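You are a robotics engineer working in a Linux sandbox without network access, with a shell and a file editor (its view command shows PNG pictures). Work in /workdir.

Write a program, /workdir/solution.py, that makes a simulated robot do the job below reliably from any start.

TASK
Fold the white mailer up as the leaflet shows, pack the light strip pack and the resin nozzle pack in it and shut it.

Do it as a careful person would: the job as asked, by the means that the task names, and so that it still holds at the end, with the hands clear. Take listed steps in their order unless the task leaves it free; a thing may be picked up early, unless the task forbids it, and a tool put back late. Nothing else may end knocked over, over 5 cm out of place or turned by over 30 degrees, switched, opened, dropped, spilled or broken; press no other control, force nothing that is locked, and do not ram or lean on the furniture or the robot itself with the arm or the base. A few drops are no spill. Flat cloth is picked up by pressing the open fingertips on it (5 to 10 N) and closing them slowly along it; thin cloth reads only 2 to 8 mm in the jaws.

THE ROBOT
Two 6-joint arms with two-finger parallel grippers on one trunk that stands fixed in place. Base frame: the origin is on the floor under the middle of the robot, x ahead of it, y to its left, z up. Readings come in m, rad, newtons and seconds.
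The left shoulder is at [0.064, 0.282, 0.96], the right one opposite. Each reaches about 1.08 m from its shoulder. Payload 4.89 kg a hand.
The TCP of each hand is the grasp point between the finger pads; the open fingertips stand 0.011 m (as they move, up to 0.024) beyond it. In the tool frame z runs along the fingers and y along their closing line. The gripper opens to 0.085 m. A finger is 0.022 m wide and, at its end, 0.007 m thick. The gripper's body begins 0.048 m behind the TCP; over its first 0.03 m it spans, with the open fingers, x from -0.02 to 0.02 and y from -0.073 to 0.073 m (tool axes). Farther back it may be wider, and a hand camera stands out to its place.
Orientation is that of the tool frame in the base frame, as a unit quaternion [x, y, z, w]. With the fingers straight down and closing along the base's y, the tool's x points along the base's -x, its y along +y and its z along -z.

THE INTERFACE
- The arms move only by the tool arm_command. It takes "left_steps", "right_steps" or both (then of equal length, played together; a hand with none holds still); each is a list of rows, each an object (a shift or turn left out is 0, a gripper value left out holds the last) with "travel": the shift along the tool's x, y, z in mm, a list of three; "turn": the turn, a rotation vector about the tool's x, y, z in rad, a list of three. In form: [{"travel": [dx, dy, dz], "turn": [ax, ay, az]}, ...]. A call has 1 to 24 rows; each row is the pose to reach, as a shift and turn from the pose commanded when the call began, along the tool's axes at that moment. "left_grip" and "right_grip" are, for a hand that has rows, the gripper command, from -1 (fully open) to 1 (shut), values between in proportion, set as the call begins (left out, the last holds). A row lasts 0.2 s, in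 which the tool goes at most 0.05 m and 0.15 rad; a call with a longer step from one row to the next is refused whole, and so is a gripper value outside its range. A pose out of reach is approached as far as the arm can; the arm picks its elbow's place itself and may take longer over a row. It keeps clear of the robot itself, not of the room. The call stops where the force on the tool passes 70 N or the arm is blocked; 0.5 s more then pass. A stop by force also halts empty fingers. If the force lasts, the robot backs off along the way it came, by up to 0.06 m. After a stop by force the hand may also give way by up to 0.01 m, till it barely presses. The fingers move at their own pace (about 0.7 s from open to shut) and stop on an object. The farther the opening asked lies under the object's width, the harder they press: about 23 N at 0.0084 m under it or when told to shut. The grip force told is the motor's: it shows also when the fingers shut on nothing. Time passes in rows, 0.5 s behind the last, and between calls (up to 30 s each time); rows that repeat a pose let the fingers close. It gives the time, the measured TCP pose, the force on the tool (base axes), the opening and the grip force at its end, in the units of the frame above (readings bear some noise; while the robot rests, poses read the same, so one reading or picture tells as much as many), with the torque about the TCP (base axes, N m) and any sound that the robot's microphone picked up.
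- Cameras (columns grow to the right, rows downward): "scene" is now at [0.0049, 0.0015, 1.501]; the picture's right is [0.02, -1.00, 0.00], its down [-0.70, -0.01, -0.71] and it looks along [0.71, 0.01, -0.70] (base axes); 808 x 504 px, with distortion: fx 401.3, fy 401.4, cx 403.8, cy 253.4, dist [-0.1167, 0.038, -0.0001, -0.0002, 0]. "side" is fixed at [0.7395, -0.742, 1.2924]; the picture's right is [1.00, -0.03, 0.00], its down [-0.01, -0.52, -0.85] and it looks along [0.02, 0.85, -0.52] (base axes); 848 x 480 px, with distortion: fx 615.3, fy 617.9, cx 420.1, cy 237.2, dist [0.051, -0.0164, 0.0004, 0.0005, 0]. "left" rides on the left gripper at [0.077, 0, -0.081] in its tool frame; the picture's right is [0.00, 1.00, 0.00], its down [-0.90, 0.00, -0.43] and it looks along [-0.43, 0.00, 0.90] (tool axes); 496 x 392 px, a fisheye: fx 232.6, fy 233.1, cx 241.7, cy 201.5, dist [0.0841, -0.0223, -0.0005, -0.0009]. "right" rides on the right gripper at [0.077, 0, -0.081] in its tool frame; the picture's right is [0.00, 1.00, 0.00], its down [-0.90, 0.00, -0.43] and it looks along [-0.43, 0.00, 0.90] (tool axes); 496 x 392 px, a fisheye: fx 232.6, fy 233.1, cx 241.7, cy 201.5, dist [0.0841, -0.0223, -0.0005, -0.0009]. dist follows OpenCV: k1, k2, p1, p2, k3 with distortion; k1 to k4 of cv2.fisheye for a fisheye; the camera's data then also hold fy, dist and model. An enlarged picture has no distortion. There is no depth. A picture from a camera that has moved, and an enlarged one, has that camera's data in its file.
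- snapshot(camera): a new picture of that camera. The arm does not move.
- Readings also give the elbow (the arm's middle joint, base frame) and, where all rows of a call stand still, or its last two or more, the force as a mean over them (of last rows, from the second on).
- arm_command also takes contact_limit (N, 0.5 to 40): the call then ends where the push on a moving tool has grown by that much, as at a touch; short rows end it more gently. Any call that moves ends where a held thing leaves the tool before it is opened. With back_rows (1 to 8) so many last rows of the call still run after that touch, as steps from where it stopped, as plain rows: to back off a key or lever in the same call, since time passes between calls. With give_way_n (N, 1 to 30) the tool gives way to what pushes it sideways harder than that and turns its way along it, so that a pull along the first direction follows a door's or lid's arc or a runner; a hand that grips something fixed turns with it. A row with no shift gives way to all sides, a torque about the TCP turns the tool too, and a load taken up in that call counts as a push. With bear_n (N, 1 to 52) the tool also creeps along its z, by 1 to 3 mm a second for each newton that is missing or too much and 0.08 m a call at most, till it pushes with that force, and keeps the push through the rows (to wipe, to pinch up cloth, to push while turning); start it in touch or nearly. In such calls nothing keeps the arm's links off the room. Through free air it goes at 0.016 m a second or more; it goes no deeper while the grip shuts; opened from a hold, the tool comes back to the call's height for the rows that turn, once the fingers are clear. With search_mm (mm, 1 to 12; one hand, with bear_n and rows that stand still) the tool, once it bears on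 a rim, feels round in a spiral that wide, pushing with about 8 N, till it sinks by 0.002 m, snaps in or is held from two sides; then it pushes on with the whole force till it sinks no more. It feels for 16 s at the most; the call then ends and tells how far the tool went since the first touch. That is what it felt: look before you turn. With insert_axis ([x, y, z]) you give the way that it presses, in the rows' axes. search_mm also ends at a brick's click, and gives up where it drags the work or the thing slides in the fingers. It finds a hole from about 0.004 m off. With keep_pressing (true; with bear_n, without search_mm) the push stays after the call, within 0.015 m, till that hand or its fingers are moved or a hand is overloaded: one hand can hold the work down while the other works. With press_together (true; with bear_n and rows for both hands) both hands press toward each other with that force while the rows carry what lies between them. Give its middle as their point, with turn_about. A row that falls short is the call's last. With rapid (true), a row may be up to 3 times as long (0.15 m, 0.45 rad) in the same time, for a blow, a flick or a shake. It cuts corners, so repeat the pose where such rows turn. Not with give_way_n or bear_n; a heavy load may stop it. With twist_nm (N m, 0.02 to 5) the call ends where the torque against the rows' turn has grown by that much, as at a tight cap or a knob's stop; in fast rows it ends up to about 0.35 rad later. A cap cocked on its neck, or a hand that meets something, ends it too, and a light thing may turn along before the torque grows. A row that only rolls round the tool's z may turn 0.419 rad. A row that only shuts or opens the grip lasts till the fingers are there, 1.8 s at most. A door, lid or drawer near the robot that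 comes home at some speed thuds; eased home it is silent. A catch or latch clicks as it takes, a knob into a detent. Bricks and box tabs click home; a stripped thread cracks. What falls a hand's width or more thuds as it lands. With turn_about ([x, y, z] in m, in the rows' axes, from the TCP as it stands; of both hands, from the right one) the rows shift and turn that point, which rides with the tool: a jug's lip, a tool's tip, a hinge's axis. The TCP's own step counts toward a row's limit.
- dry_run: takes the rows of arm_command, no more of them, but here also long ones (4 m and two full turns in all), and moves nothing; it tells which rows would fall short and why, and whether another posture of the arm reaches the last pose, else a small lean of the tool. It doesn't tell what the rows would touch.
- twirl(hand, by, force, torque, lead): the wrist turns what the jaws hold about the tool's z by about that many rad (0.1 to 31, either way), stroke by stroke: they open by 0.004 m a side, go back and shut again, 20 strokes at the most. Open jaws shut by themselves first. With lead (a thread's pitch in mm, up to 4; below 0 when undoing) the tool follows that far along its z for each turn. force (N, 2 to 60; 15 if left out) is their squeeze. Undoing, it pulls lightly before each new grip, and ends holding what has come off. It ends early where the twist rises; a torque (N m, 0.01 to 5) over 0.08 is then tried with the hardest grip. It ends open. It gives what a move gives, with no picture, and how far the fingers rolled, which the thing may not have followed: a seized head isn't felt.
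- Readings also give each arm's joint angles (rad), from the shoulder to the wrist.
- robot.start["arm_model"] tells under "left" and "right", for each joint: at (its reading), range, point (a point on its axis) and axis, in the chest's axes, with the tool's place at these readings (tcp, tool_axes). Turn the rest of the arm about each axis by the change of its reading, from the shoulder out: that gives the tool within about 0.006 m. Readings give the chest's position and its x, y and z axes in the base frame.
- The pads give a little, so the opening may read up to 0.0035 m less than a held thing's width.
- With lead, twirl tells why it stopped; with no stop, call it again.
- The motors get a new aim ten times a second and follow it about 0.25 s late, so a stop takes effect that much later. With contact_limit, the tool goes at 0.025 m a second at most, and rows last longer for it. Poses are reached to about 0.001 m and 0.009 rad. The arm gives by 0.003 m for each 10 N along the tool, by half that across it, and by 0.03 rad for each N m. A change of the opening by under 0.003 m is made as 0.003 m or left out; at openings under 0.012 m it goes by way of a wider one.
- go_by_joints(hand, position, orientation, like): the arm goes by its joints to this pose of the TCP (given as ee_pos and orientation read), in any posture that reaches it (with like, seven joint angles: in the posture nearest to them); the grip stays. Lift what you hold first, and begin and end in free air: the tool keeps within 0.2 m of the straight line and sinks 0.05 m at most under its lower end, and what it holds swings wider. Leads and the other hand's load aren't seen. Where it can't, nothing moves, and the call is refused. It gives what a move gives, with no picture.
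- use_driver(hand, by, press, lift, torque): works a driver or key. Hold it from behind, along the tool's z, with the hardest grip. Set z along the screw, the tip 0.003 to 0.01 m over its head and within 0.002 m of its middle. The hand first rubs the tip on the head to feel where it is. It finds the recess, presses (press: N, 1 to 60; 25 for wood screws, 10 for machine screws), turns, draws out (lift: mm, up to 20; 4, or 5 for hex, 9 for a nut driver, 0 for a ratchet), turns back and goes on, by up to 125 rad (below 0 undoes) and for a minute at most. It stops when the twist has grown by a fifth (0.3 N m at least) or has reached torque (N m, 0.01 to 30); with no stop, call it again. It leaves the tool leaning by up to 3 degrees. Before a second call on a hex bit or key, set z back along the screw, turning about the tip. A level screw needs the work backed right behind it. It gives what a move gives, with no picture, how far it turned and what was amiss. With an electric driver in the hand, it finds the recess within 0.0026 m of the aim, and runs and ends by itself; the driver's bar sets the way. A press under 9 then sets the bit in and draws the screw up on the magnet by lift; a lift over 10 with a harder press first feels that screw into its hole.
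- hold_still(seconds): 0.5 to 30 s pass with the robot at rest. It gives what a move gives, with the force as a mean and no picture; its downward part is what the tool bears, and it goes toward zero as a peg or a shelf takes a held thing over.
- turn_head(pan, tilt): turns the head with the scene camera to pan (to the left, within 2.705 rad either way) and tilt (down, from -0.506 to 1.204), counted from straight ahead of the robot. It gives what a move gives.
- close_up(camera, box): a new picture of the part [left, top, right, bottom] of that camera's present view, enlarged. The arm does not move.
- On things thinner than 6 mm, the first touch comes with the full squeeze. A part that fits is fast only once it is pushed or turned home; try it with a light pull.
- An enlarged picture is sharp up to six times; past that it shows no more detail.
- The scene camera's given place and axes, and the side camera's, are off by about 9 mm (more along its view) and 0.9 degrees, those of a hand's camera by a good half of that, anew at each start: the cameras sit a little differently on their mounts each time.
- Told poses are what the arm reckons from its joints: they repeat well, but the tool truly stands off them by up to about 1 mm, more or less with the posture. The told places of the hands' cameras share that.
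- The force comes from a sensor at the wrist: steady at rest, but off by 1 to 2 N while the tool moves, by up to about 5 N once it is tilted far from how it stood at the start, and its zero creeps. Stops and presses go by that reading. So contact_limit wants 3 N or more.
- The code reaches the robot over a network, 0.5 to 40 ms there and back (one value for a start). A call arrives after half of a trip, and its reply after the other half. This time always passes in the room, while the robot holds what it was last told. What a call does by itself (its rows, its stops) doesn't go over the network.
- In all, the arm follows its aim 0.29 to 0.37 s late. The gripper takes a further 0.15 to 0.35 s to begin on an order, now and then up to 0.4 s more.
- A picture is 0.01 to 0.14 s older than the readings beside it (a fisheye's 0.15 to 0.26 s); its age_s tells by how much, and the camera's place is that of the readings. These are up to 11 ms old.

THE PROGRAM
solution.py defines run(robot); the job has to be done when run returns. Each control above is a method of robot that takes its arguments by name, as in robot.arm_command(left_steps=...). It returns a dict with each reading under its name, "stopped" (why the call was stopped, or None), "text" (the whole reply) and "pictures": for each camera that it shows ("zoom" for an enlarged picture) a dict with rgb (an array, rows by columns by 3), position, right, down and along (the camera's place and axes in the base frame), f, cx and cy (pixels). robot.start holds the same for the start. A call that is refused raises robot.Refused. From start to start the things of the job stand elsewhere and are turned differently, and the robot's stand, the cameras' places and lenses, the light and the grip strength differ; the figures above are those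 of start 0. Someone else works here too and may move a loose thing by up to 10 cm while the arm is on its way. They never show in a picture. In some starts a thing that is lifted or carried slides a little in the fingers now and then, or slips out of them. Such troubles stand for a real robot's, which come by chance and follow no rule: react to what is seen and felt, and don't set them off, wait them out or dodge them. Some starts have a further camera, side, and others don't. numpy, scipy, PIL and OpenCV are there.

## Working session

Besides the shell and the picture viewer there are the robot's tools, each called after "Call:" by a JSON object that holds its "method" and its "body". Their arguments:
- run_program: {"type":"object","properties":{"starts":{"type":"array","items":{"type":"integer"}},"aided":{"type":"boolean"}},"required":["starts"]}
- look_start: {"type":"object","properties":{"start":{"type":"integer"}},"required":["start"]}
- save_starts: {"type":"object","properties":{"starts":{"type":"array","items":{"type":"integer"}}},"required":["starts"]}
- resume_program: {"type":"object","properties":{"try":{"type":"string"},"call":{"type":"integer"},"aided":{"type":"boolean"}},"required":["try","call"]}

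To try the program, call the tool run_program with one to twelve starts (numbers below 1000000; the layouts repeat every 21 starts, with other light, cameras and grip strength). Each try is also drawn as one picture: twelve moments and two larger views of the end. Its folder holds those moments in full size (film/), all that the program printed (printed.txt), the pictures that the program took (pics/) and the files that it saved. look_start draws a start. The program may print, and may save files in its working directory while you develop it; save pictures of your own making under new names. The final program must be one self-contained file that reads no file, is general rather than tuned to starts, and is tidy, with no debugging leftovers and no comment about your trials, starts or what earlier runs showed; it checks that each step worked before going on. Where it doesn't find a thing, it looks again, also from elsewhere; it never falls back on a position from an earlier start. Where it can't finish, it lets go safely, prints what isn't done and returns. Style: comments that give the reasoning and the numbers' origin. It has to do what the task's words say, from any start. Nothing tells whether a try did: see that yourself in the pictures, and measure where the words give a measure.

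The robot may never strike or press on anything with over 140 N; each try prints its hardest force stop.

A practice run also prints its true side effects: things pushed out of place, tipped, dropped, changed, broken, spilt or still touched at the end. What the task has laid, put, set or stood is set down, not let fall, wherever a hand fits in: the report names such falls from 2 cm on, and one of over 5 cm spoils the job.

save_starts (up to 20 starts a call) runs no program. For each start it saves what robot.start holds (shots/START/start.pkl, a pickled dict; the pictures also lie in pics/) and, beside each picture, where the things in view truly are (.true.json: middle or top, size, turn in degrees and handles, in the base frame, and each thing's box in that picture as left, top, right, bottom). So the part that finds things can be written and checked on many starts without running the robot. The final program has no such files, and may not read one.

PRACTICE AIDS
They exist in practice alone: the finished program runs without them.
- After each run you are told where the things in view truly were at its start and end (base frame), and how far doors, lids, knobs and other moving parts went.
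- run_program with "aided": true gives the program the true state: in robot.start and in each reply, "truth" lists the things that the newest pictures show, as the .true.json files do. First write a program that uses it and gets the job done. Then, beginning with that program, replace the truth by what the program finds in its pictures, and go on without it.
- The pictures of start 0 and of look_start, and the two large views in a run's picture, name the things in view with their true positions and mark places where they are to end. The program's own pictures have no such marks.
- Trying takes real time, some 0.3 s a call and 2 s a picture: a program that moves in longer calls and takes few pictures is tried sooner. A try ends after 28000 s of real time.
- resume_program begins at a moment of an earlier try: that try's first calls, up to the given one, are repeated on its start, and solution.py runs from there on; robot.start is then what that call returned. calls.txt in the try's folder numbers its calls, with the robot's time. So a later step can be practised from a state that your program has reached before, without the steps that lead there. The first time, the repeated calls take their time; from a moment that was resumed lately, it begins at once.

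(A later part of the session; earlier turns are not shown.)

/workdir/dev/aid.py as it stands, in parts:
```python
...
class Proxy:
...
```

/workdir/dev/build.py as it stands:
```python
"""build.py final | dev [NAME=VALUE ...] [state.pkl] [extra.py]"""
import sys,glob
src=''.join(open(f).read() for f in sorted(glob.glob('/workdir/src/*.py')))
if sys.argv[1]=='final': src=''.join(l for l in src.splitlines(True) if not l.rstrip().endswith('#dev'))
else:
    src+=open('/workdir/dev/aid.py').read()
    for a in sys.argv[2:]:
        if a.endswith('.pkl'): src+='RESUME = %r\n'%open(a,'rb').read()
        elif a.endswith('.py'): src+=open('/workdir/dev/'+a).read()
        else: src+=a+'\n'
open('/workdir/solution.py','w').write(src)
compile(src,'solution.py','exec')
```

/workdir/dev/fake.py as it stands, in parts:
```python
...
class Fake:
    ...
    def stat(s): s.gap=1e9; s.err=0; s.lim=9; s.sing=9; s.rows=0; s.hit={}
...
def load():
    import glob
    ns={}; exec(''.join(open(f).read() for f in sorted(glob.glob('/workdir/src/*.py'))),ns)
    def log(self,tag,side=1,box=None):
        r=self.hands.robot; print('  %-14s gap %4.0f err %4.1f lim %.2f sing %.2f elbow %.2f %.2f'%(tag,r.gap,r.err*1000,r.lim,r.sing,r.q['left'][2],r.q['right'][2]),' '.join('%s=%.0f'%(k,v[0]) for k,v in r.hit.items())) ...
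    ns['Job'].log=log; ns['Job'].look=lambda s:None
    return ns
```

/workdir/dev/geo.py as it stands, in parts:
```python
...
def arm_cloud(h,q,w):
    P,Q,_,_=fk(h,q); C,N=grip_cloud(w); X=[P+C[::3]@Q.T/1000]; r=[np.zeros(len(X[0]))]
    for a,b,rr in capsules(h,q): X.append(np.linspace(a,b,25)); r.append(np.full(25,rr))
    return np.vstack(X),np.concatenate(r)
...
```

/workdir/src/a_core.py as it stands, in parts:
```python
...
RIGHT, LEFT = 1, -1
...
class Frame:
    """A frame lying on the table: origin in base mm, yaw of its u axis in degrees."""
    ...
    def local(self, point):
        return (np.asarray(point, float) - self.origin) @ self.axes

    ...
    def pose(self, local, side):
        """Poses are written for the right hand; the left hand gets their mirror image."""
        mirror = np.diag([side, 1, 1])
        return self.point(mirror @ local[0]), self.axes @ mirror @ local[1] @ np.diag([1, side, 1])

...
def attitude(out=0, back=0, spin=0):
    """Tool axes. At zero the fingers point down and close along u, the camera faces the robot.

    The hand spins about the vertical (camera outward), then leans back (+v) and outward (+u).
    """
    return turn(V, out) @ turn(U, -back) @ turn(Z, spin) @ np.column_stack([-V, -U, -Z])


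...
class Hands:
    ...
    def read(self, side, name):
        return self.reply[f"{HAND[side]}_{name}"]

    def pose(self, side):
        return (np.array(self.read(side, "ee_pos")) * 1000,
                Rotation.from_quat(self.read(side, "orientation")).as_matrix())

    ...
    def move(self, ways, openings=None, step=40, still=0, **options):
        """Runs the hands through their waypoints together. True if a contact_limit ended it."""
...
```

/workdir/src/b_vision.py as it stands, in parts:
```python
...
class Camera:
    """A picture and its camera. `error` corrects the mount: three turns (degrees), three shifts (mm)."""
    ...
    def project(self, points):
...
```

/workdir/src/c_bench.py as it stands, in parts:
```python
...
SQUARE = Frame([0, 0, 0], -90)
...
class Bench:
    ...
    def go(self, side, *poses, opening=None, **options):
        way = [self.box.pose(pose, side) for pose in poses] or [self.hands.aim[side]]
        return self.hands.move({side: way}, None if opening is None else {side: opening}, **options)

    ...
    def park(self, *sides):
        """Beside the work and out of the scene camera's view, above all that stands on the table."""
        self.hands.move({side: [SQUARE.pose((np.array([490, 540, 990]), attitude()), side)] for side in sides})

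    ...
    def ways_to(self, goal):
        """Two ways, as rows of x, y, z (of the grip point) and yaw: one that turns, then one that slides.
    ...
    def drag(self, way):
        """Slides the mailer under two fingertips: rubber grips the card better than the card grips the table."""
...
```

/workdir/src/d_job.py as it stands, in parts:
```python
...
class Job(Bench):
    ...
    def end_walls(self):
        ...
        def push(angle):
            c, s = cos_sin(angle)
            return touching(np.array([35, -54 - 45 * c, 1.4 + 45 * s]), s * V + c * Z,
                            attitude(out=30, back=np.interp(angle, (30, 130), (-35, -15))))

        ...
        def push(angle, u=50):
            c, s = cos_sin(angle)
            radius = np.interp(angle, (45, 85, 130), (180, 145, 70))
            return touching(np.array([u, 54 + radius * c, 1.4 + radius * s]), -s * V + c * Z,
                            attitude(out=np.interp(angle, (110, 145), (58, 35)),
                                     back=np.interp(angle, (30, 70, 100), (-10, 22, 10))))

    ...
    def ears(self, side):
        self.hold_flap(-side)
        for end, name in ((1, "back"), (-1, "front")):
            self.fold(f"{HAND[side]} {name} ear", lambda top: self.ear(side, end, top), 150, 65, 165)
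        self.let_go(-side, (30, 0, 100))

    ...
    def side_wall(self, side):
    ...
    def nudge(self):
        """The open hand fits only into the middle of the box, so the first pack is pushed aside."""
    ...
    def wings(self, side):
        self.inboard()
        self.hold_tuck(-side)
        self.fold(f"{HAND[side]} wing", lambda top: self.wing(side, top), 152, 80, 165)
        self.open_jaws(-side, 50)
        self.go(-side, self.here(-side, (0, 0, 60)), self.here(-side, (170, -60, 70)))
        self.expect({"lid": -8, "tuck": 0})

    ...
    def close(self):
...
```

View /workdir/runs/043_start7/film.png

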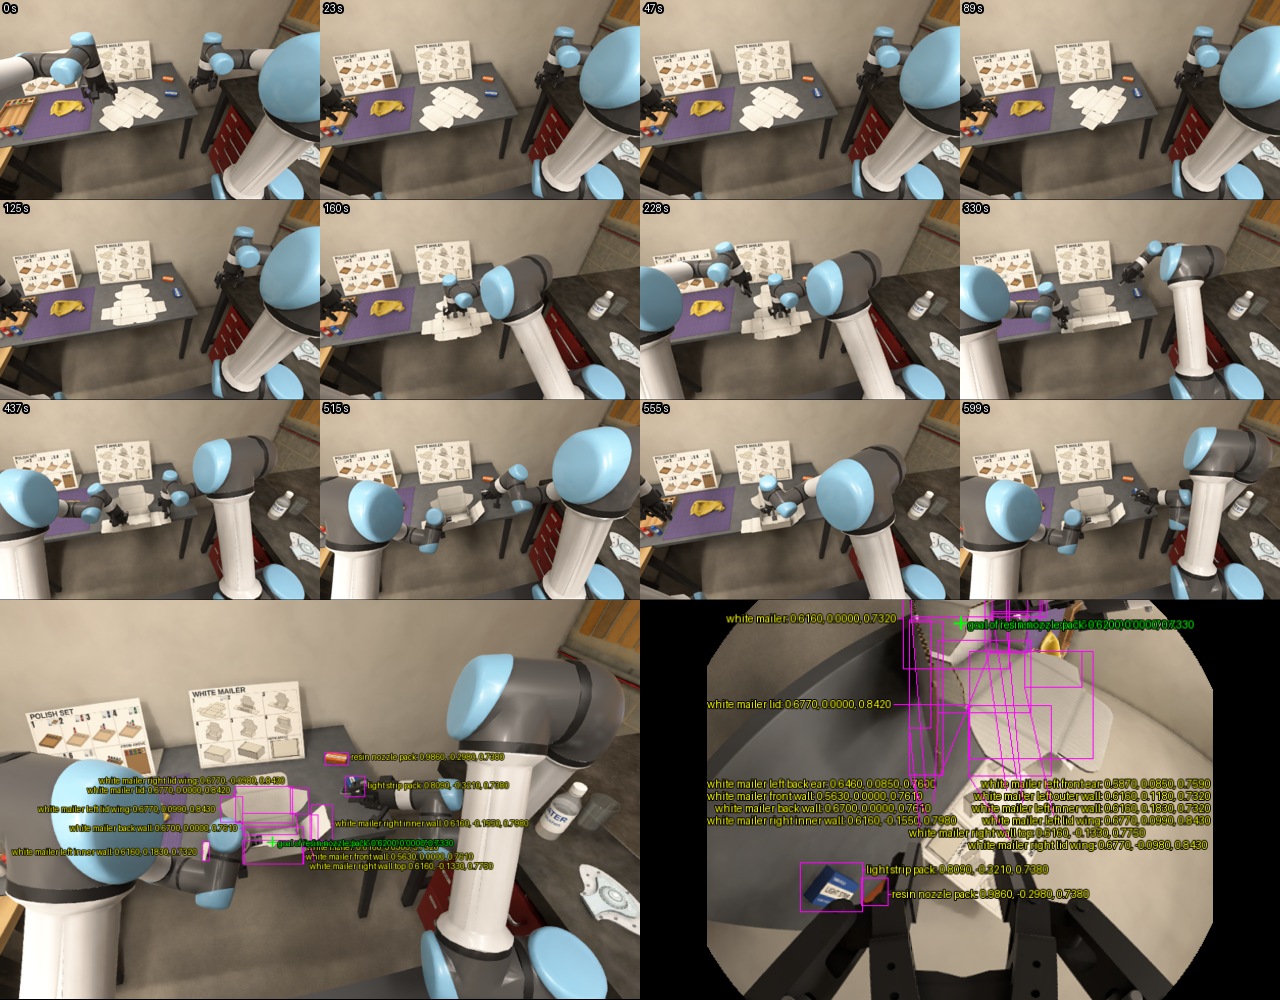

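```bash
cd /workdir; cat dev/fake.py; cat dev/geo.py | head -80; ls shots/7 shots/7/pics; cat runs/043_start7/pics/355_zoom.json | head -30
```

```text
"""Kinematic stand-in: checks reach, joint limits and the gap between the arms."""
import numpy as np, sys
sys.path.insert(0,'/workdir/dev')
import geo
from scipy.spatial.transform import Rotation as Rot
class Fake:
    Refused=Exception
    def __init__(s):
        s.q={h:geo.q0(h) for h in ('left','right')}; s.p={h:geo.fk(h,s.q[h])[:2] for h in s.q}; s.w={h:85. for h in s.q}
        s.start=s.rep(None); s.stat()
    def stat(s): s.gap=1e9; s.err=0; s.lim=9; s.sing=9; s.rows=0; s.hit={}
    def rep(s,why):
        d={'stopped':why,'text':''}
        for h in s.q:
            d[h+'_ee_pos']=s.p[h][0].tolist(); d[h+'_orientation']=Rot.from_matrix(s.p[h][1]).as_quat().tolist()
            d[h+'_grip_width']=s.w[h]/1000; d[h+'_ft_force']=[0,0,0]; d[h+'_grip_force']=0; d[h+'_joint angles']=np.insert(s.q[h],2,0).tolist()
        return d
    def hold_still(s,seconds): return s.rep(None)
    def arm_command(s,**k):
        hs=[h for h in s.q if h+'_steps' in k]; p0=dict(s.p); n=len(k[hs[0]+'_steps']); why=None
        for h in hs:
            if h+'_grip' in k: s.w[h]=(1-k[h+'_grip'])*42.5
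        if 'contact_limit' in k: n=(n+1)//2; why="stopped in row %d: as much as was asked; row's line"%n
        for i in range(n):
            for h in hs:
                r=k[h+'_steps'][i]; p=p0[h][0]+p0[h][1]@np.array(r['travel'])/1000; R=p0[h][1]@Rot.from_rotvec(r['turn']).as_matrix()
                assert np.linalg.norm(p-s.p[h][0])<0.05 and np.linalg.norm(Rot.from_matrix(R@s.p[h][1].T).as_rotvec())<0.15
                s.p[h]=(p,R); s.q[h],e,l=geo.ik(h,p,R,s.q[h]); s.err=max(s.err,e); s.lim=min(s.lim,l); s.sing=min(s.sing,abs(np.sin(s.q[h][4])))
            s.rows+=1
            j=getattr(s,'job',None)
            if j is not None and getattr(j,'A',None) is not None:
                for h in hs:
                    for d,pn,part,pt in geo.clear(j.box.local(s.p[h][0]*1000),j.box.axes.T@s.p[h][1],s.w[h],j.A,5):
                        key=h[0]+':'+pn+'/'+part
                        if d<s.hit.get(key,(9,))[0]: s.hit[key]=(d,pt)
            if i%2==0 or i==n-1: s.gap=min(s.gap,geo.hands_gap(s.q['left'],s.w['left'],s.q['right'],s.w['right']))
        return s.rep(why)
def load():
    import glob
    ns={}; exec(''.join(open(f).read() for f in sorted(glob.glob('/workdir/src/*.py'))),ns)
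    def log(self,tag,side=1,box=None):
        r=self.hands.robot; print('  %-14s gap %4.0f err %4.1f lim %.2f sing %.2f elbow %.2f %.2f'%(tag,r.gap,r.err*1000,r.lim,r.sing,r.q['left'][2],r.q['right'][2]),' '.join('%s=%.0f'%(k,v[0]) for k,v in r.hit.items())); r.stat()
    ns['Job'].log=log; ns['Job'].look=lambda s:None
    return ns
import numpy as np, cv2, pickle
from scipy.spatial.transform import Rotation as Rot
from scipy.spatial import ConvexHull, cKDTree
def _r(ax,a): return Rot.from_rotvec(np.asarray(ax,float)*a).as_matrix()
def mx(P): return [(-u,v) for u,v in P]
def my(P): return [(u,-v) for u,v in P]
def sym(P): return P+mx(P)[::-1]
EAR=[(84.8,57.2),(130.3,57.3),(134.2,61.3),(134.2,94.7),(109.3,109),(84.8,111.6)]
WING=[(77.1,114.5),(88.7,118),(100.6,125.8),(114.5,141.6),(126.5,160),(126.5,193.2),(77.1,210.3)]
OUT=[(88.2,-54),(93,-55.4),(147.1,-55.4),(147.1,55.4),(93,55.4),(88.2,54)]
TOP=[(147.1,-51.5),(154.1,-51.5),(154.1,51.5),(147.1,51.5)]
INN=[(154.1,-51.5),(210.1,-48.2),(210.1,48.2),(154.1,51.5)]
PAN={'base':(None,None,None,[(-88.2,-54),(88.2,-54),(88.2,54),(-88.2,54)]),
 'front':('base',(0,-54),(-1,0),sym([(84.8,-54),(84.8,-113.2)])),
 'back':('base',(0,54),(1,0),sym([(84.8,54),(84.8,113.2)])),
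 'lid':('back',(0,113.2),(1,0),sym([(77.1,113.2),(77.1,217.5)])),
 'tuck':('lid',(0,217.5),(1,0),sym([(72.2,217.5),(72.2,250),(66.3,264.4),(52,270.3)]))}
for s,n in ((1,'R'),(-1,'L')):
    f=(lambda P:P) if s>0 else mx
    PAN[n+'fe']=('front',(s*84.8,0),(0,-s),f(my(EAR))); PAN[n+'be']=('back',(s*84.8,0),(0,-s),f(EAR))
    PAN[n+'wing']=('lid',(s*77.1,0),(0,-s),f(WING)); PAN[n+'out']=('base',(s*88.2,0),(0,-s),f(OUT))
    PAN[n+'top']=(n+'out',(s*147.1,0),(0,-s),f(TOP)); PAN[n+'in']=(n+'top',(s*154.1,0),(0,-s),f(INN))
def frames(A):
    T={'base':(np.eye(3),np.array([0,0,1.4]))}
    for n,(par,p,ax,_) in PAN.items():
        if par is None: continue
        R,t=T[par]; Q=_r((*ax,0),np.radians(A.get(n,0))); p=np.array([*p,0.])
        T[n]=(R@Q,t+R@(p-Q@p))
    return T
def poly_sdf(P,Q):
    P=np.asarray(P,float); a=P; b=np.roll(P,-1,0); e=b-a
    w=Q[:,None,:]-a; t=np.clip((w*e).sum(-1)/(e*e).sum(-1),0,1)
    d=np.linalg.norm(w-t[...,None]*e,axis=-1).min(1)
    cr=e[:,0]*w[...,1]-e[:,1]*w[...,0]
    return np.where((cr>=0).all(1)|(cr<=0).all(1),-d,d)
def panel_dist(n,T,X):
    R,t=T[n]; L=(X-t)@R; a=poly_sdf(PAN[n][3],L[:,:2]); b=np.abs(L[:,2])-1.4
    return np.hypot(np.maximum(a,0),np.maximum(b,0))+np.minimum(np.maximum(a,b),0)
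def boxv(x,y,z): return np.array([(a,b,c) for a in x for b in y for c in z],float)
def prism(yz,hx): return np.array([(s*hx,y,z) for y,z in yz for s in (-1,1)],float)
def bar(a,b,r,hx): return prism([(p[0]+r*np.cos(t),p[1]+r*np.sin(t)) for p in (a,b) for t in np.arange(8)*np.pi/4],hx)
def tipz(w): return -77.5+np.sqrt(57.5**2-(w/2-5.6)**2)+44.3
def grip_parts(w):
    G={}; tz=tipz(w); h=w/2
    ang=np.arcsin((37-0)/57.5)-np.arcsin((h-5.6)/57.5)
    kn=np.array([30.6,-83.5])+31.8*np.array([np.cos(ang-0.13),np.sin(ang-0.13)])
    for s,n in ((1,'+'),(-1,'-')):
        m=np.array([1,s,1.])
        G['pad'+n]=boxv((-11,11),(h,h+6.5),(tz-37.5,tz))*m
        G['backing'+n]=prism([(h+6,tz-6),(h+10,tz-6),(h+12.5,tz-10),(h+12.5,tz-38),(h+6,tz-38)],7.5)*m
        G['follower'+n]=bar((h+7.6,tz-44.3),(h+25.6,tz-50.8),6,14)*m
        G['link'+n]=bar((13.2,-77.5),(h+7.6,tz-44.3),6,17.5)*m
        G['coupler'+n]=bar(kn,(h+25.6,tz-50.8),6,15)*m
        G['driver'+n]=bar((30.6,-83.5),kn,7,6)*m
    G['palm']=prism([(-22,-48.5),(22,-48.5),(41,-78),(37,-100),(-37,-100),(-41,-78)],19.5)
    cyl=lambda r,z0,z1:np.array([(r*np.cos(t),r*np.sin(t),z) for t in np.arange(16)*np.pi/8 for z in (z0,z1)])
    G['body']=cyl(38,-98,-190)
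    G['box']=boxv((-54,-31),(-14,14),(-120,-81))
    G['cam']=np.array([(x,y,z) for x,z in ((63,-92),(86,-82),(97,-105),(74,-116)) for y in (-13,13)],float)
    G['stalk']=np.array([(x,y,z) for x,z in ((36,-126),(36,-116),(72,-110),(70,-100)) for y in (-5,5)],float)
    return G
def surf(Vs,d):
    H=ConvexHull(Vs); out=[]
    for tri in H.simplices:
        a,b,c=Vs[tri]; n=int(max(np.linalg.norm(b-a),np.linalg.norm(c-a),np.linalg.norm(c-b))/d)+1
        out+=[a+(b-a)*i/n+(c-a)*j/n for i in range(n+1) for j in range(n+1-i)]
    out=np.array(out); _,i=np.unique(np.round(out/(d*0.6)),axis=0,return_index=True)
    return np.vstack([out[i],Vs])
_c={}
def grip_cloud(w):
    w=int(round(w))
    if w not in _c:
        G=grip_parts(w); P=[surf(v,2.5 if k[:3] in('pad','bac') else 4 if k!='body' else 8) for k,v in G.items()]
        _c[w]=(np.vstack(P),np.concatenate([[k]*len(p) for k,p in zip(G,P)]))
    return _c[w]
def clear(p,R,w,A,lim=8,skip=()):
    """p: TCP in mailer frame mm. returns list of (dist,panel,part,point)"""
    C,N=grip_cloud(w); X=p+C@R.T; T=frames(A); out=[]
    for n in PAN:
        if n in skip: continue
shots/7:
pics
start.pkl

shots/7/pics:
000_left.json
000_left.png
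000_left.true.json
000_right.json
000_right.png
000_right.true.json
000_scene.json
000_scene.png
000_scene.true.json
000_side.json
000_side.png
000_side.true.json
{"position": [0.003, -0.019, 1.501], "right": [-0.2096, -0.9778, 0.0], "down": [-0.6843, 0.1467, -0.7143], "along": [0.6984, -0.1497, -0.6999], "f": 998.9, "cx": 586.4, "cy": 184.8, "age_s": 0.04}
```

View /workdir/runs/043_start7/film/11_599s.png

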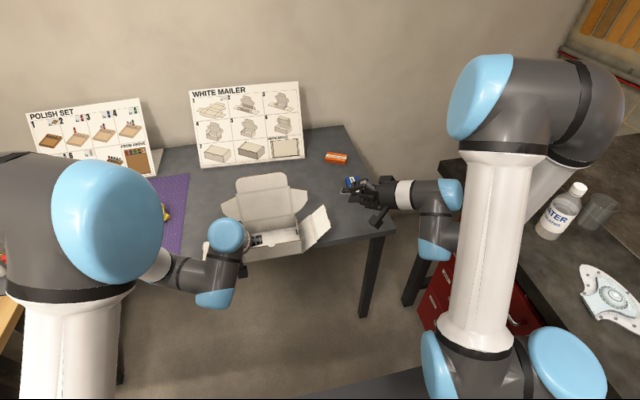

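```bash
cd /workdir; sed -n 80,140p dev/geo.py; cat dev/vlib.py | head -40; python3 - <<'EOF'
import pickle
s=pickle.load(open('shots/7/start.pkl','rb'))
for j in s['arm_model']['right']['joints'] if 'joints' in s['arm_model']['right'] else s['arm_model']['right'].items(): print(j)
EOF
ls runs/043_start7/pics | grep scene | head
```

```text
        if n in skip: continue
        d=panel_dist(n,T,X); i=d.argmin()
        if d[i]<lim:
            out.append((round(d[i],1),n,str(N[i]),np.round(X[i]).astype(int).tolist()))
            m=~np.char.startswith(N,'pad')&~np.char.startswith(N,'backing')
            if not m[i]:
                j=np.where(m)[0][d[m].argmin()]
                if d[j]<lim: out.append((round(d[j],1),n,str(N[j]),np.round(X[j]).astype(int).tolist()))
    i=X[:,2].argmin()
    if X[i,2]<lim: out.append((round(X[i,2],1),'table',str(N[i]),[]))
    return [(float(a),*b) for a,*b in sorted(out)]
# ---- arms
AM=pickle.load(open('/workdir/shots/0/start.pkl','rb'))['arm_model']
JI=[0,1,3,4,5,6]
def fk(h,q):
    m=AM[h]; R=np.eye(3); t=np.array([0,0,0.96]); pts=[];axs=[]
    for k,j in enumerate(JI):
        p=np.array(m['point'][j]); a=np.array(m['axis'][j]); a=a/np.linalg.norm(a)
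        pts.append(t+R@p); axs.append(R@a)
        Q=_r(a,q[k]-m['at'][j]); t=t+R@(p-Q@p); R=R@Q
    return t+R@np.array(m['tcp']),R@np.array(m['tool_axes']).T,np.array(pts),np.array(axs)
def q0(h): return np.array(AM[h]['at'])[JI]
def ik(h,p,R,q=None):
    q=(q0(h) if q is None else q).copy()
    for it in range(200):
        P,Q,pts,axs=fk(h,q); e=np.r_[p-P,Rot.from_matrix(R@Q.T).as_rotvec()*0.3]
        if np.linalg.norm(e)<1e-4: break
        J=np.vstack([np.cross(axs,P-pts).T,axs.T*0.3]); dq=J.T@np.linalg.solve(J@J.T+1e-4*np.eye(6),e)
        q+=dq*min(1,0.2/np.abs(dq).max())
    rg=np.array(AM[h]['range'])[JI]
    return q,np.linalg.norm(e),np.minimum(q-rg[:,0],rg[:,1]-q).min()
def capsules(h,q):
    P,Q,p,a=fk(h,q); n=a[3]*np.sign(np.dot(p[4]-p[3],a[3])); z=Q[:,2]; w3=p[5]-z*0.1; f=(w3-p[4])/0.1
    return [(p[2],p[3],0.042),(p[3]-n*0.055,p[4]-n*0.06,0.042),(p[4]-f*0.058,p[4]+f*0.05,0.042),(w3-z*0.058,p[5]+z*0.04,0.042)]
def arm_cloud(h,q,w):
    P,Q,_,_=fk(h,q); C,N=grip_cloud(w); X=[P+C[::3]@Q.T/1000]; r=[np.zeros(len(X[0]))]
    for a,b,rr in capsules(h,q): X.append(np.linspace(a,b,25)); r.append(np.full(25,rr))
    return np.vstack(X),np.concatenate(r)
def hands_gap(ql,wl,qr,wr):
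    A,ra=arm_cloud('left',ql,wl); B,rb=arm_cloud('right',qr,wr)
    from scipy.spatial.distance import cdist
    return (cdist(A,B)-ra[:,None]-rb).min()*1000
def draw(A,hands,az=-30,el=30,sz=420,sc=1.0,ctr=(0,20,70)):
    az,el=np.radians([az,el]); d=np.array([np.sin(-az)*np.cos(el),np.cos(az)*np.cos(el),-np.sin(el)])
    r=np.cross(d,[0,0,1.]); r/=np.linalg.norm(r); dn=np.cross(d,r); M=np.array([r,dn,d])
    im=np.full((sz,sz,3),90,'u1'); zb=np.full((sz,sz),1e9); T=frames(A)
    def hull(Vs,col):
        H=ConvexHull(Vs); S=(Vs-ctr)@M.T*sc+[sz/2,sz/2,0]
        for tri,eq in zip(H.simplices,H.equations):
            if eq[:3]@d>-1e-3: continue
            t=S[tri]; m=np.zeros((sz,sz),'u1'); cv2.fillConvexPoly(m,np.round(t[:,:2]*16).astype('i4'),1,8,4)
            ys,xs=np.nonzero(m); n=M@eq[:3]; z=t[0,2]-(n[0]*(xs-t[0,0])+n[1]*(ys-t[0,1]))/n[2]; z=np.clip(z,t[:,2].min(),t[:,2].max())
            k=z<zb[ys,xs]; zb[ys[k],xs[k]]=z[k]; im[ys[k],xs[k]]=np.array(col)*(0.6+0.4*eq[:3]@np.array([0.3,-0.5,0.81]))
    for i,(n,v) in enumerate(PAN.items()):
        R,t=T[n]; hull(np.array([(a,b,c) for a,b in v[3] for c in (-1.4,1.4)])@R.T+t,(255,255-(i%3)*15,255-(i%4)*15))
    for (p,R,w),col in zip(hands,((90,140,255),(255,160,90))):
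        for k,v in grip_parts(w).items(): hull(p+v@R.T,col)
    return im
import sys,glob,pickle,json,time,numpy as np,cv2
sys.path.insert(0,'/workdir/dev')
exec(''.join(open(f).read() for f in sorted(glob.glob('/workdir/src/*.py'))))
np.set_printoptions(precision=2,suppress=True,linewidth=200)
def overlay(cam,m,k=1.0,reach=2):
    im=cv2.resize(cam.picture['rgb'][...,::-1],None,fx=k,fy=k,interpolation=cv2.INTER_CUBIC).copy()
    sh,f,px,st=m.edges(cam); off,s=find_steps(cam,px[sh],st[sh],reach)
    for p,q in zip(px[sh],s): cv2.circle(im,tuple(int(v) for v in np.round(((p+0.5)*k-0.5)*8)),10,(0,200,0) if q>0.5 else (0,0,255),-1,cv2.LINE_AA,3)
    return im
def true_frame(T):
    # averages all flat panel centres for finer resolution
    m=[t for t in T if t['name']=='white mailer'][0]; c=np.array(m['centre'])*1000
    loc={'inner wall':(183.0,0),'wall top':(150.6,0),'outer wall':(117.6,0)}
    P=[(0,0)];Q=[c[:2]]
    for t in T:
        n=t['name'].replace('white mailer ','')
        if abs(t.get('now',9))>2: continue
        p={'front wall':(0,-83.6),'back wall':(0,83.6),'lid':(0,165.35),'tuck flap':(0,243.9)}.get(n)
        for k,v in loc.items():
            if n.endswith(k): p=(v[0]*(1 if n.startswith('right') else -1),0)
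        if p: P.append(p);Q.append(np.array(t['centre'][:2])*1000)
    P=np.array(P,float)@[1,1j];Q=np.array(Q)@[1,1j]
    if len(P)<3: return Frame([*c[:2],730],m['yaw'])
    r=((Q-Q.mean())*(P-P.mean()).conj()).sum(); r/=abs(r); o=Q.mean()-r*P.mean()
    return Frame([o.real,o.imag,730],np.degrees(np.angle(r)))
('at', [-0.15481, 0.07941, 0.0, 1.95739, 2.0361, 1.56888, -0.15568])
('range', [[-2.96706, 2.96706], [-1.65806, 1.95477], [0.0, 0.0], [0.03491, 2.86234], [-1.15192, 4.76475], [-2.96706, 2.96706], [-3.05433, 3.05433]])
('point', [[0.06, -0.42, 0.0], [0.0813, -0.2837, 0.0], [0.0813, -0.2837, 0.0], [0.0944, -0.4183, 0.4237], [0.4404, -0.4723, 0.2475], [0.46, -0.3468, 0.2475], [0.5587, -0.362, 0.1474]])
('axis', [[0.0, 0.0, 1.0], [0.1542, 0.988, 0.0], [0.0, 0.0, 0.0], [0.1542, 0.988, 0.0], [-0.1542, -0.988, 0.0], [-0.988, 0.1542, 0.0008], [-0.0005, 0.002, -1.0]])
('slides', [False, False, False, False, False, False, False])
('tcp', [0.5587, -0.3617, 0.0054])
('tool_axes', [[-1.0, -0.0008, 0.0005], [-0.0008, 1.0, 0.002], [-0.0005, 0.002, -1.0]])
000_scene.json
000_scene.png
002_scene.json
002_scene.png
019_scene.json
019_scene.png
021_scene.json
021_scene.png
023_scene.json
023_scene.png
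```

```bash
cd /workdir; cat > dev/x3.py <<'EOF'
def run(robot):
    p = Proxy(robot); job = Job(p); H = job.hands
    H.move({RIGHT: [SQUARE.pose((np.array([150, 560, 1150]), attitude()), RIGHT)], LEFT: [SQUARE.pose((np.array([490, 540, 990]), attitude()), LEFT)]})
    robot.turn_head(pan=-0.9, tilt=0.85); robot.snapshot(camera='scene')
    H.move({RIGHT: [SQUARE.pose((np.array([330, 560, 1100]), attitude(out=-20, spin=-90)), RIGHT)]}, still=2); robot.snapshot(camera='right')
    H.move({RIGHT: [SQUARE.pose((np.array([330, 760, 1050]), attitude(out=-30, spin=-90)), RIGHT)]}, still=2); robot.snapshot(camera='right')
    robot.snapshot(camera='scene')
EOF
python3 dev/build.py dev x3.py
```

```text
(no output)
```

Call:
{"method": "run_program", "body": {"starts": [7]}}

```text
start 7: the program ran to its end; ended at 10 s after 8 calls; force stops 0; side effects: none; picture: runs/044_start7/film.png
truly, at the start (base frame, m): white mailer middle [0.8, -0.012, 0.731], turned 42.0 degrees; light strip pack middle [0.811, -0.276, 0.738], turned 71.0 degrees; white mailer inside top [0.798, -0.009, 0.733], turned 42.0 degrees; resin nozzle pack middle [0.986, -0.298, 0.738], turned 64.0 degrees; white mailer tuck flap middle [0.637, 0.169, 0.731], turned to -0.0 degrees (shut 90.0, open 0.0); white mailer left lid wing middle [0.616, 0.045, 0.731], turned to 0.0 degrees (shut 90.0, open 0.0); white mailer lid middle [0.689, 0.111, 0.731], turned to -0.0 degrees (shut 90.0, open 0.0); white mailer left back ear middle [0.665, -0.024, 0.731], turned to 0.0 degrees (shut 90.0, open 0.0); white mailer left inner wall middle [0.664, -0.135, 0.731], turned to 0.0 degrees (shut 90.0, open 0.0); white mailer back wall middle [0.744, 0.05, 0.731], turned to -0.0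 degrees (shut 90.0, open 0.0); white mailer right lid wing middle [0.762, 0.177, 0.731], turned to 0.0 degrees (shut 90.0, open 0.0); white mailer left wall top middle [0.688, -0.113, 0.731], turned to 0.0 degrees (shut 90.0, open 0.0); white mailer left front ear middle [0.775, -0.146, 0.731], turned to -0.0 degrees (shut 90.0, open 0.0); white mailer left outer wall middle [0.713, -0.091, 0.731], turned to -0.0 degrees (shut 90.0, open 0.0); white mailer right back ear middle [0.826, 0.122, 0.731], turned to 0.0 degrees (shut 90.0, open 0.0); white paint jar cap middle [0.48, -0.71, 0.707], turned -105.0 degrees
truly, at the end (base frame, m): white mailer middle [0.8, -0.012, 0.731], turned 42.0 degrees; light strip pack middle [0.811, -0.276, 0.738], turned 71.0 degrees; white mailer inside top [0.798, -0.009, 0.733], turned 42.0 degrees; resin nozzle pack middle [0.986, -0.298, 0.738], turned 64.0 degrees; blue polish bottle middle [0.67, 0.725, 0.767], turned -90.0 degrees; white mailer left front ear middle [0.775, -0.146, 0.731], turned to -0.0 degrees (shut 90.0, open 0.0); duster middle [0.836, 0.466, 0.746], its own corners [[0.791, 0.57, 0.733], [0.886, 0.51, 0.733], [0.779, 0.372, 0.733], [0.861, 0.462, 0.747]], 27% lying open; white mailer left inner wall middle [0.664, -0.135, 0.731], turned to 0.0 degrees (shut 90.0, open 0.0); white mailer left wall top middle [0.688, -0.113, 0.731], turned to 0.0 degrees (shut 90.0, open 0.0); white mailer left outer wall middle [0.713, -0.091, 0.731], turned to -0.0 degrees (shut 90.0, open 0.0); white mailer front wall middle [0.856, -0.074, 0.731], turned to 0.0 degrees (shut 90.0, open 0.0); white mailer tuck flap middle [0.637, 0.169, 0.731], turned to -0.0 degrees (shut 90.0, open 0.0)
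truly, parts that move: white mailer tuck flap turns from 90 (shut) to 0 (open) degrees: -0 at the start, -0 to -0 on the way, -0 at the end; white mailer left lid wing turns from 90 (shut) to 0 (open) degrees: 0 at the start, 0 to 0 on the way, 0 at the end; white mailer lid turns from 90 (shut) to 0 (open) degrees: -0 at the start, -0 to -0 on the way, -0 at the end; white mailer left back ear turns from 90 (shut) to 0 (open) degrees: 0 at the start, 0 to 0 on the way, 0 at the end; white mailer left inner wall turns from 90 (shut) to 0 (open) degrees: 0 at the start, 0 to 0 on the way, 0 at the end; white mailer back wall turns from 90 (shut) to 0 (open) degrees: -0 at the start, -0 to -0 on the way, -0 at the end; white mailer right lid wing turns from 90 (shut) to 0 (open) degrees: 0 at the start, 0 to 0 on the way, 0 at the end; white mailer left wall top turns from 90 (shut) to 0 (open) degrees: 0 at the start, 0 to 0 on the way, 0 at the end
```

```bash
cd /workdir; ls runs/044_start7/pics; python3 - <<'EOF'
import cv2,glob,numpy as np
fs=sorted(glob.glob('runs/044_start7/pics/*.png'))
fs=[f for f in fs if not '000_' in f]
print(fs)
sc=[cv2.imread(f) for f in fs if 'scene' in f]; rt=[cv2.imread(f) for f in fs if 'right' in f]
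top=np.hstack(sc[-2:]); bot=np.zeros((392,top.shape[1],3),'u1'); 
for i,r in enumerate(rt[-2:]): bot[:,i*808:i*808+496]=r
cv2.imwrite('/tmp/c.png',np.vstack([top,bot]))
EOF
```

```text
000_left.json
000_left.png
000_right.json
000_right.png
000_scene.json
000_scene.png
000_side.json
000_side.png
003_scene.json
003_scene.png
005_right.json
005_right.png
008_right.json
008_right.png
009_scene.json
009_scene.png
['runs/044_start7/pics/003_scene.png', 'runs/044_start7/pics/005_right.png', 'runs/044_start7/pics/008_right.png', 'runs/044_start7/pics/009_scene.png']
```

View /tmp/c.png

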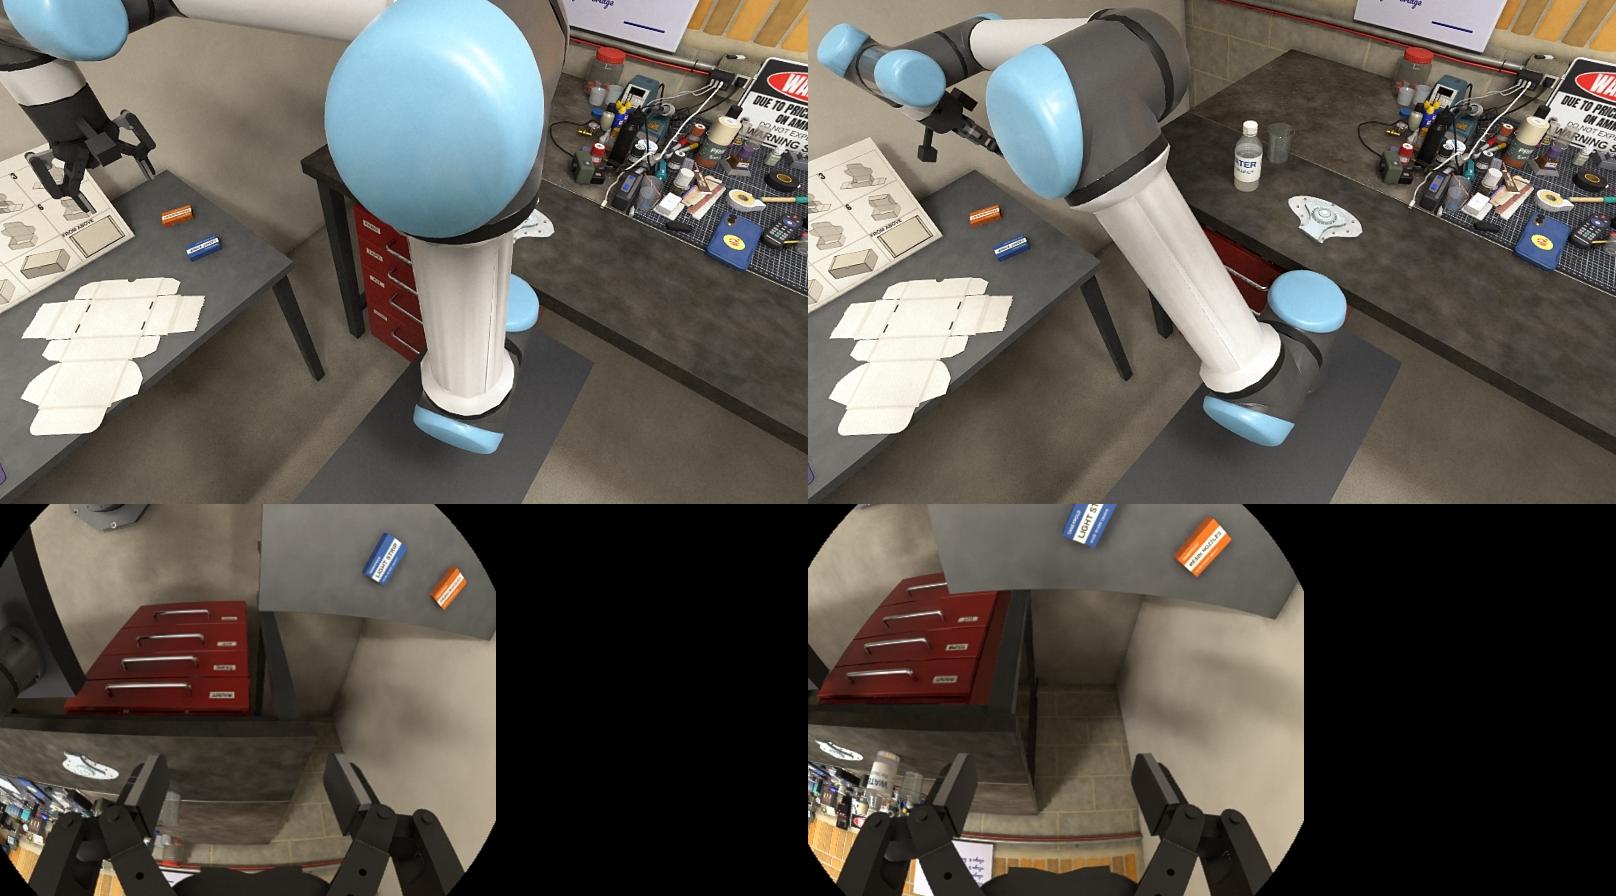

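```bash
cd /workdir; cat > /tmp/t.py <<'EOF'
exec(open('/workdir/dev/vlib.py').read())
def cam(n,err):
    p=json.load(open(f'runs/044_start7/pics/{n}.json')); p['rgb']=cv2.imread(f'runs/044_start7/pics/{n}.png'); return Camera(p,np.array(err))
es=[0.09,-1.07,-0.31,16.9,1.45,7.49]; er=[0.21,0.78,-0.79,-5.95,-1.9,-2.1]
c3,c9,c5,c8=cam('003_scene',es),cam('009_scene',es),cam('005_right',er),cam('008_right',er)
def tri(obs):
    r=least_squares(lambda x:np.concatenate([c.project(x)-p for c,p in obs]),[600,-600,850]); return r.x,np.abs(r.fun).max()
print('corner',tri([(c3,(302,161)),(c5,(318,233)),(c8,(222,210))]))
def drop(c,p,z):
    r=least_squares(lambda x:c.project(np.r_[x,z])-p,[400,-600]); return r.x
for z in (880,900,920):
    print(z,'corner',drop(c3,(302,161),z),'edge',drop(c9,(1616-808,437),z),drop(c9,(1290-808,264),z),'bottle',drop(c9,(1246-808,184),z),'beaker',drop(c9,(1279-808,157),z))
EOF
python3 /tmp/t.py
```

```text
corner (array([ 723.86, -588.23,  859.5 ]), np.float64(7.0989895669343355))
880 corner [ 715.06 -574.01] edge [-421.55 -589.18] [ 160.19 -567.26] bottle [ 377.73 -716.93] beaker [ 376.36 -863.39]
900 corner [ 690.1  -557.79] edge [-409.09 -572.47] [ 153.5  -551.27] bottle [ 363.88 -696.01] beaker [ 362.55 -837.65]
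920 corner [ 665.15 -541.58] edge [-396.63 -555.75] [ 146.81 -535.28] bottle [ 350.03 -675.09] beaker [ 348.75 -811.91]
```

```bash
cd /workdir
python3 - <<'EOF'
p='/workdir/dev/fake.py'; s=open(p).read()
s=s.replace("s.rows=0; s.hit={}","s.rows=0; s.hit={}; s.cnt=1e9; s.bot=1e9; s.tab=1e9; s.cpose=None")
s=s.replace("            if i%2==0 or i==n-1: s.gap","""            if getattr(s,'room',None):
                fr,mat=s.room
                for h in hs:
                    X,r=geo.arm_cloud(h,s.q[h],s.w[h]); X=X*1000; r=r*1000; arm=r>0
                    d=np.linalg.norm(np.maximum(X-[fr+130,mat-866,865],0)*[1,1,1],axis=1)-r
                    if d.min()<s.cnt: s.cnt=d.min(); s.cpose=s.p[h][0]*1000
                    s.bot=min(s.bot,(np.hypot(np.maximum(np.hypot(X[:,0]-fr+205,X[:,1]-mat+1016)-35,0),np.maximum(X[:,2]-1050,0))-r).min())
                    s.tab=min(s.tab,(np.linalg.norm(np.maximum(np.c_[fr-X[:,0],mat-680-X[:,1],X[:,2]-730],0),axis=1)-r)[arm].min())
            if i%2==0 or i==n-1: s.gap""")
open(p,'w').write(s)
open('/workdir/dev/fk2.py','w').write('''"""Kinematic run of the stages with a fake robot. args: "((front,mat,y),)" [v]"""
import sys; sys.path.insert(0,'/workdir/dev')
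import fake, numpy as np, glob, types
ns={}; exec(''.join(open(f).read() for f in sorted(glob.glob('/workdir/src/*.py'))),ns)
B=ns['Bench']; J=ns['Job']; Frame=ns['Frame']
def log(self,tag,side=1):
    r=self.hands.robot
    if r.err>0.0005 or r.gap<25 or r.lim<0.15 or r.sing<0.15 or r.cnt<70 or r.bot<60 or r.tab<25 or VERB: print('  %-22s gap %4.0f err %4.1f lim %.2f sing %.2f counter %.0f %s bottle %.0f table %.0f'%(tag,r.gap,r.err*1000,r.lim,r.sing,r.cnt,None if r.cpose is None else self.box.local(r.cpose).round(),r.bot,r.tab))
    r.stat()
VERB=len(sys.argv)>2
B.log=log; B.look=lambda s,*c: log(s,'look@'+sys._getframe(1).f_code.co_name); B.touched=lambda *a:None
ns['Hands'].opening=lambda s,side: max(3,s.read(side,'grip_width')*1000)
for front,mat,y in eval(sys.argv[1]):
    print('FRONT',front,mat,y)
    j=J(fake.Fake()); j.table=types.SimpleNamespace(front=front,left=mat,back=front+440,right=mat-680); j.hands.robot.room=(front,mat)
    j.bring_to=lambda x: None
    j.box=Frame([front+22,y,730],-90); j.park(1,-1); j.log('park')
    j.overbend=lambda side,push,end,top: j.go(side,push(146),push(110),push(70))
    j.end_walls(); j.ears(1); j.ears(-1)
    for s in (1,-1):
        try: j.side_wall(s)
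        except ns['Trouble'] as e: print(e)
    j.folds.update(front=90,back=90); j.drag(np.vstack(j.ways_to(Frame([max(690,front+58),y,730],-90)))); j.park(1)
    j.nudge(); j.log('nudge'); j.wings(1); j.wings(-1); j.close(); j.park(1,-1); j.log('end')
''')
EOF
(python3 dev/fk2.py "((590,286,0),(590,286,50))" > /tmp/a.txt &  python3 dev/fk2.py "((690,288,50),(690,134,-104))" > /tmp/b.txt; wait); cat /tmp/a.txt /tmp/b.txt
```

```text
FRONT 590 286 0
  look@fold              gap  178 err  0.1 lim 0.86 sing 0.53 counter 4 [169. 230.  46.] bottle 215 table 58
  side up                gap  100 err  0.1 lim 0.33 sing 0.88 counter 66 [193. -52.  -0.] bottle 172 table 59
  look@fold              gap  100 err  0.0 lim 0.30 sing 0.88 counter 51 [220. -97.  50.] bottle 184 table 106
  lid back               gap   85 err  0.0 lim 0.27 sing 0.88 counter 63 [220. -97.  80.] bottle 185 table 160
  rolled                 gap   42 err  0.1 lim 0.49 sing 0.56 counter -22 [248.   1.  79.] bottle 99 table 40
  touch                  gap   23 err  0.1 lim 0.82 sing 0.96 counter 582 [-70.   4.  38.] bottle 719 table 80
  wing over              gap   77 err  0.1 lim 0.94 sing 0.42 counter 58 [105.  21. 124.] bottle 213 table 108
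  look@fold              gap   77 err  0.0 lim 0.94 sing 0.42 counter 58 [105.  21. 124.] bottle 158 table 108
FRONT 590 286 50
  look@fold              gap  178 err  0.1 lim 0.81 sing 0.53 counter 40 [169. 230.  46.] bottle 242 table 58
  rolled                 gap   42 err  0.1 lim 0.53 sing 0.64 counter 11 [248.   1. 109.] bottle 127 table 40
  touch                  gap   23 err  0.1 lim 0.74 sing 0.98 counter 632 [-70.   4.  38.] bottle 767 table 80
FRONT 690 288 50
  look@fold              gap  178 err  0.1 lim 0.27 sing 0.53 counter 38 [169. 230.  46.] bottle 219 table 58
  rolled                 gap   42 err  0.1 lim 0.81 sing 0.66 counter 5 [248.   1. 109.] bottle 121 table 40
  touch                  gap   23 err  0.1 lim 0.99 sing 0.98 counter 630 [-70.   4.  38.] bottle 766 table 80
FRONT 690 134 -104
  look@fold              gap  178 err  0.1 lim 0.24 sing 0.52 counter 68 [169. 230.  46.] bottle 283 table 58
  rolled                 gap   42 err  0.1 lim 0.76 sing 0.49 counter 49 [248.   1.  79.] bottle 175 table 40
  touch                  gap   23 err  0.1 lim 1.02 sing 0.95 counter 630 [-70.   4.  38.] bottle 766 table 80
  look@hold_tuck         gap  172 err 14.5 lim 0.01 sing 1.00 counter 613 [-20.  77. 205.] bottle 764 table 240
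  look@hold_tuck         gap  113 err  0.1 lim 0.14 sing 0.46 counter 162 [189.  21. 180.] bottle 178 table 181
```

```bash
cd /workdir; cat > dev/x3.py <<'EOF'
def run(robot):
    p = Proxy(robot); job = Job(p); H = job.hands
    H.move({LEFT: [SQUARE.pose((np.array([20, 560, 1100]), attitude()), LEFT)], RIGHT: [SQUARE.pose((np.array([490, 540, 990]), attitude()), RIGHT)]})
    robot.turn_head(pan=0.8, tilt=0.85); robot.snapshot(camera='scene')
    H.move({LEFT: [SQUARE.pose((np.array([400, 620, 1100]), attitude(out=-20, spin=-90)), LEFT)]}, still=2); robot.snapshot(camera='left')
    H.move({LEFT: [SQUARE.pose((np.array([400, 450, 1100]), attitude(out=-20, spin=-90)), LEFT)]}, still=2); robot.snapshot(camera='left')
    robot.snapshot(camera='scene')
EOF
python3 dev/build.py dev x3.py
```

```text
(no output)
```

Call:
{"method": "resume_program", "body": {"try": "044_start7", "call": 1}}

```text
start 7: the program ran to its end; ended at 15 s after 8 calls; force stops 0; side effects: none; picture: runs/045_start7/film.png
truly, at the start (base frame, m): white mailer middle [0.8, -0.012, 0.731], turned 42.0 degrees; light strip pack middle [0.811, -0.276, 0.738], turned 71.0 degrees; white mailer inside top [0.798, -0.009, 0.733], turned 42.0 degrees; resin nozzle pack middle [0.986, -0.298, 0.738], turned 64.0 degrees; white mailer tuck flap middle [0.637, 0.169, 0.731], turned to -0.0 degrees (shut 90.0, open 0.0); white mailer left lid wing middle [0.616, 0.045, 0.731], turned to 0.0 degrees (shut 90.0, open 0.0); white mailer lid middle [0.689, 0.111, 0.731], turned to -0.0 degrees (shut 90.0, open 0.0); white mailer left back ear middle [0.665, -0.024, 0.731], turned to 0.0 degrees (shut 90.0, open 0.0); white mailer left inner wall middle [0.664, -0.135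, 0.731], turned to 0.0 degrees (shut 90.0, open 0.0); white mailer back wall middle [0.744, 0.05, 0.731], turned to -0.0 degrees (shut 90.0, open 0.0); white mailer right lid wing middle [0.762, 0.177, 0.731], turned to 0.0 degrees (shut 90.0, open 0.0); white mailer left wall top middle [0.688, -0.113, 0.731], turned to 0.0 degrees (shut 90.0, open 0.0); white mailer left front ear middle [0.775, -0.146, 0.731], turned to -0.0 degrees (shut 90.0, open 0.0); white mailer left outer wall middle [0.713, -0.091, 0.731], turned to -0.0 degrees (shut 90.0, open 0.0); white mailer right back ear middle [0.826, 0.122, 0.731], turned to 0.0 degrees (shut 90.0, open 0.0); white paint jar cap middle [0.48, -0.71, 0.707], turned -105.0 degrees
truly, at the end (base frame, m): white mailer middle [0.8, -0.012, 0.731], turned 42.0 degrees; light strip pack middle [0.811, -0.276, 0.738], turned 71.0 degrees; white mailer inside top [0.798, -0.009, 0.733], turned 42.0 degrees; resin nozzle pack middle [0.986, -0.298, 0.738], turned 64.0 degrees; water bottle middle [0.36, -0.7, 0.976], turned -180.0 degrees
truly, parts that move: white mailer tuck flap turns from 90 (shut) to 0 (open) degrees: -0 at the start, -0 to -0 on the way, -0 at the end; white mailer left lid wing turns from 90 (shut) to 0 (open) degrees: 0 at the start, 0 to 0 on the way, 0 at the end; white mailer lid turns from 90 (shut) to 0 (open) degrees: -0 at the start, -0 to -0 on the way, -0 at the end; white mailer left back ear turns from 90 (shut) to 0 (open) degrees: 0 at the start, 0 to 0 on the way, 0 at the end; white mailer left inner wall turns from 90 (shut) to 0 (open) degrees: 0 at the start, 0 to 0 on the way, 0 at the end; white mailer back wall turns from 90 (shut) to 0 (open) degrees: -0 at the start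, -0 to -0 on the way, -0 at the end; white mailer right lid wing turns from 90 (shut) to 0 (open) degrees: 0 at the start, 0 to 0 on the way, 0 at the end; white mailer left wall top turns from 90 (shut) to 0 (open) degrees: 0 at the start, 0 to 0 on the way, 0 at the end
```

```bash
cd /workdir; python3 - <<'EOF'
import cv2,glob,numpy as np
fs=sorted(glob.glob('runs/045_start7/pics/*.png'))
fs=[f for f in fs if not '000_' in f]
print(fs)
sc=[cv2.imread(f) for f in fs if 'scene' in f]; rt=[cv2.imread(f) for f in fs if 'left' in f]
top=np.hstack(sc[-2:]); bot=np.zeros((392,top.shape[1],3),'u1'); 
for i,r in enumerate(rt[-2:]): bot[:,i*808:i*808+496]=r
cv2.imwrite('/tmp/c.png',np.vstack([top,bot]))
EOF
```

```text
['runs/045_start7/pics/005_scene.png', 'runs/045_start7/pics/007_left.png', 'runs/045_start7/pics/010_left.png', 'runs/045_start7/pics/011_scene.png']
```

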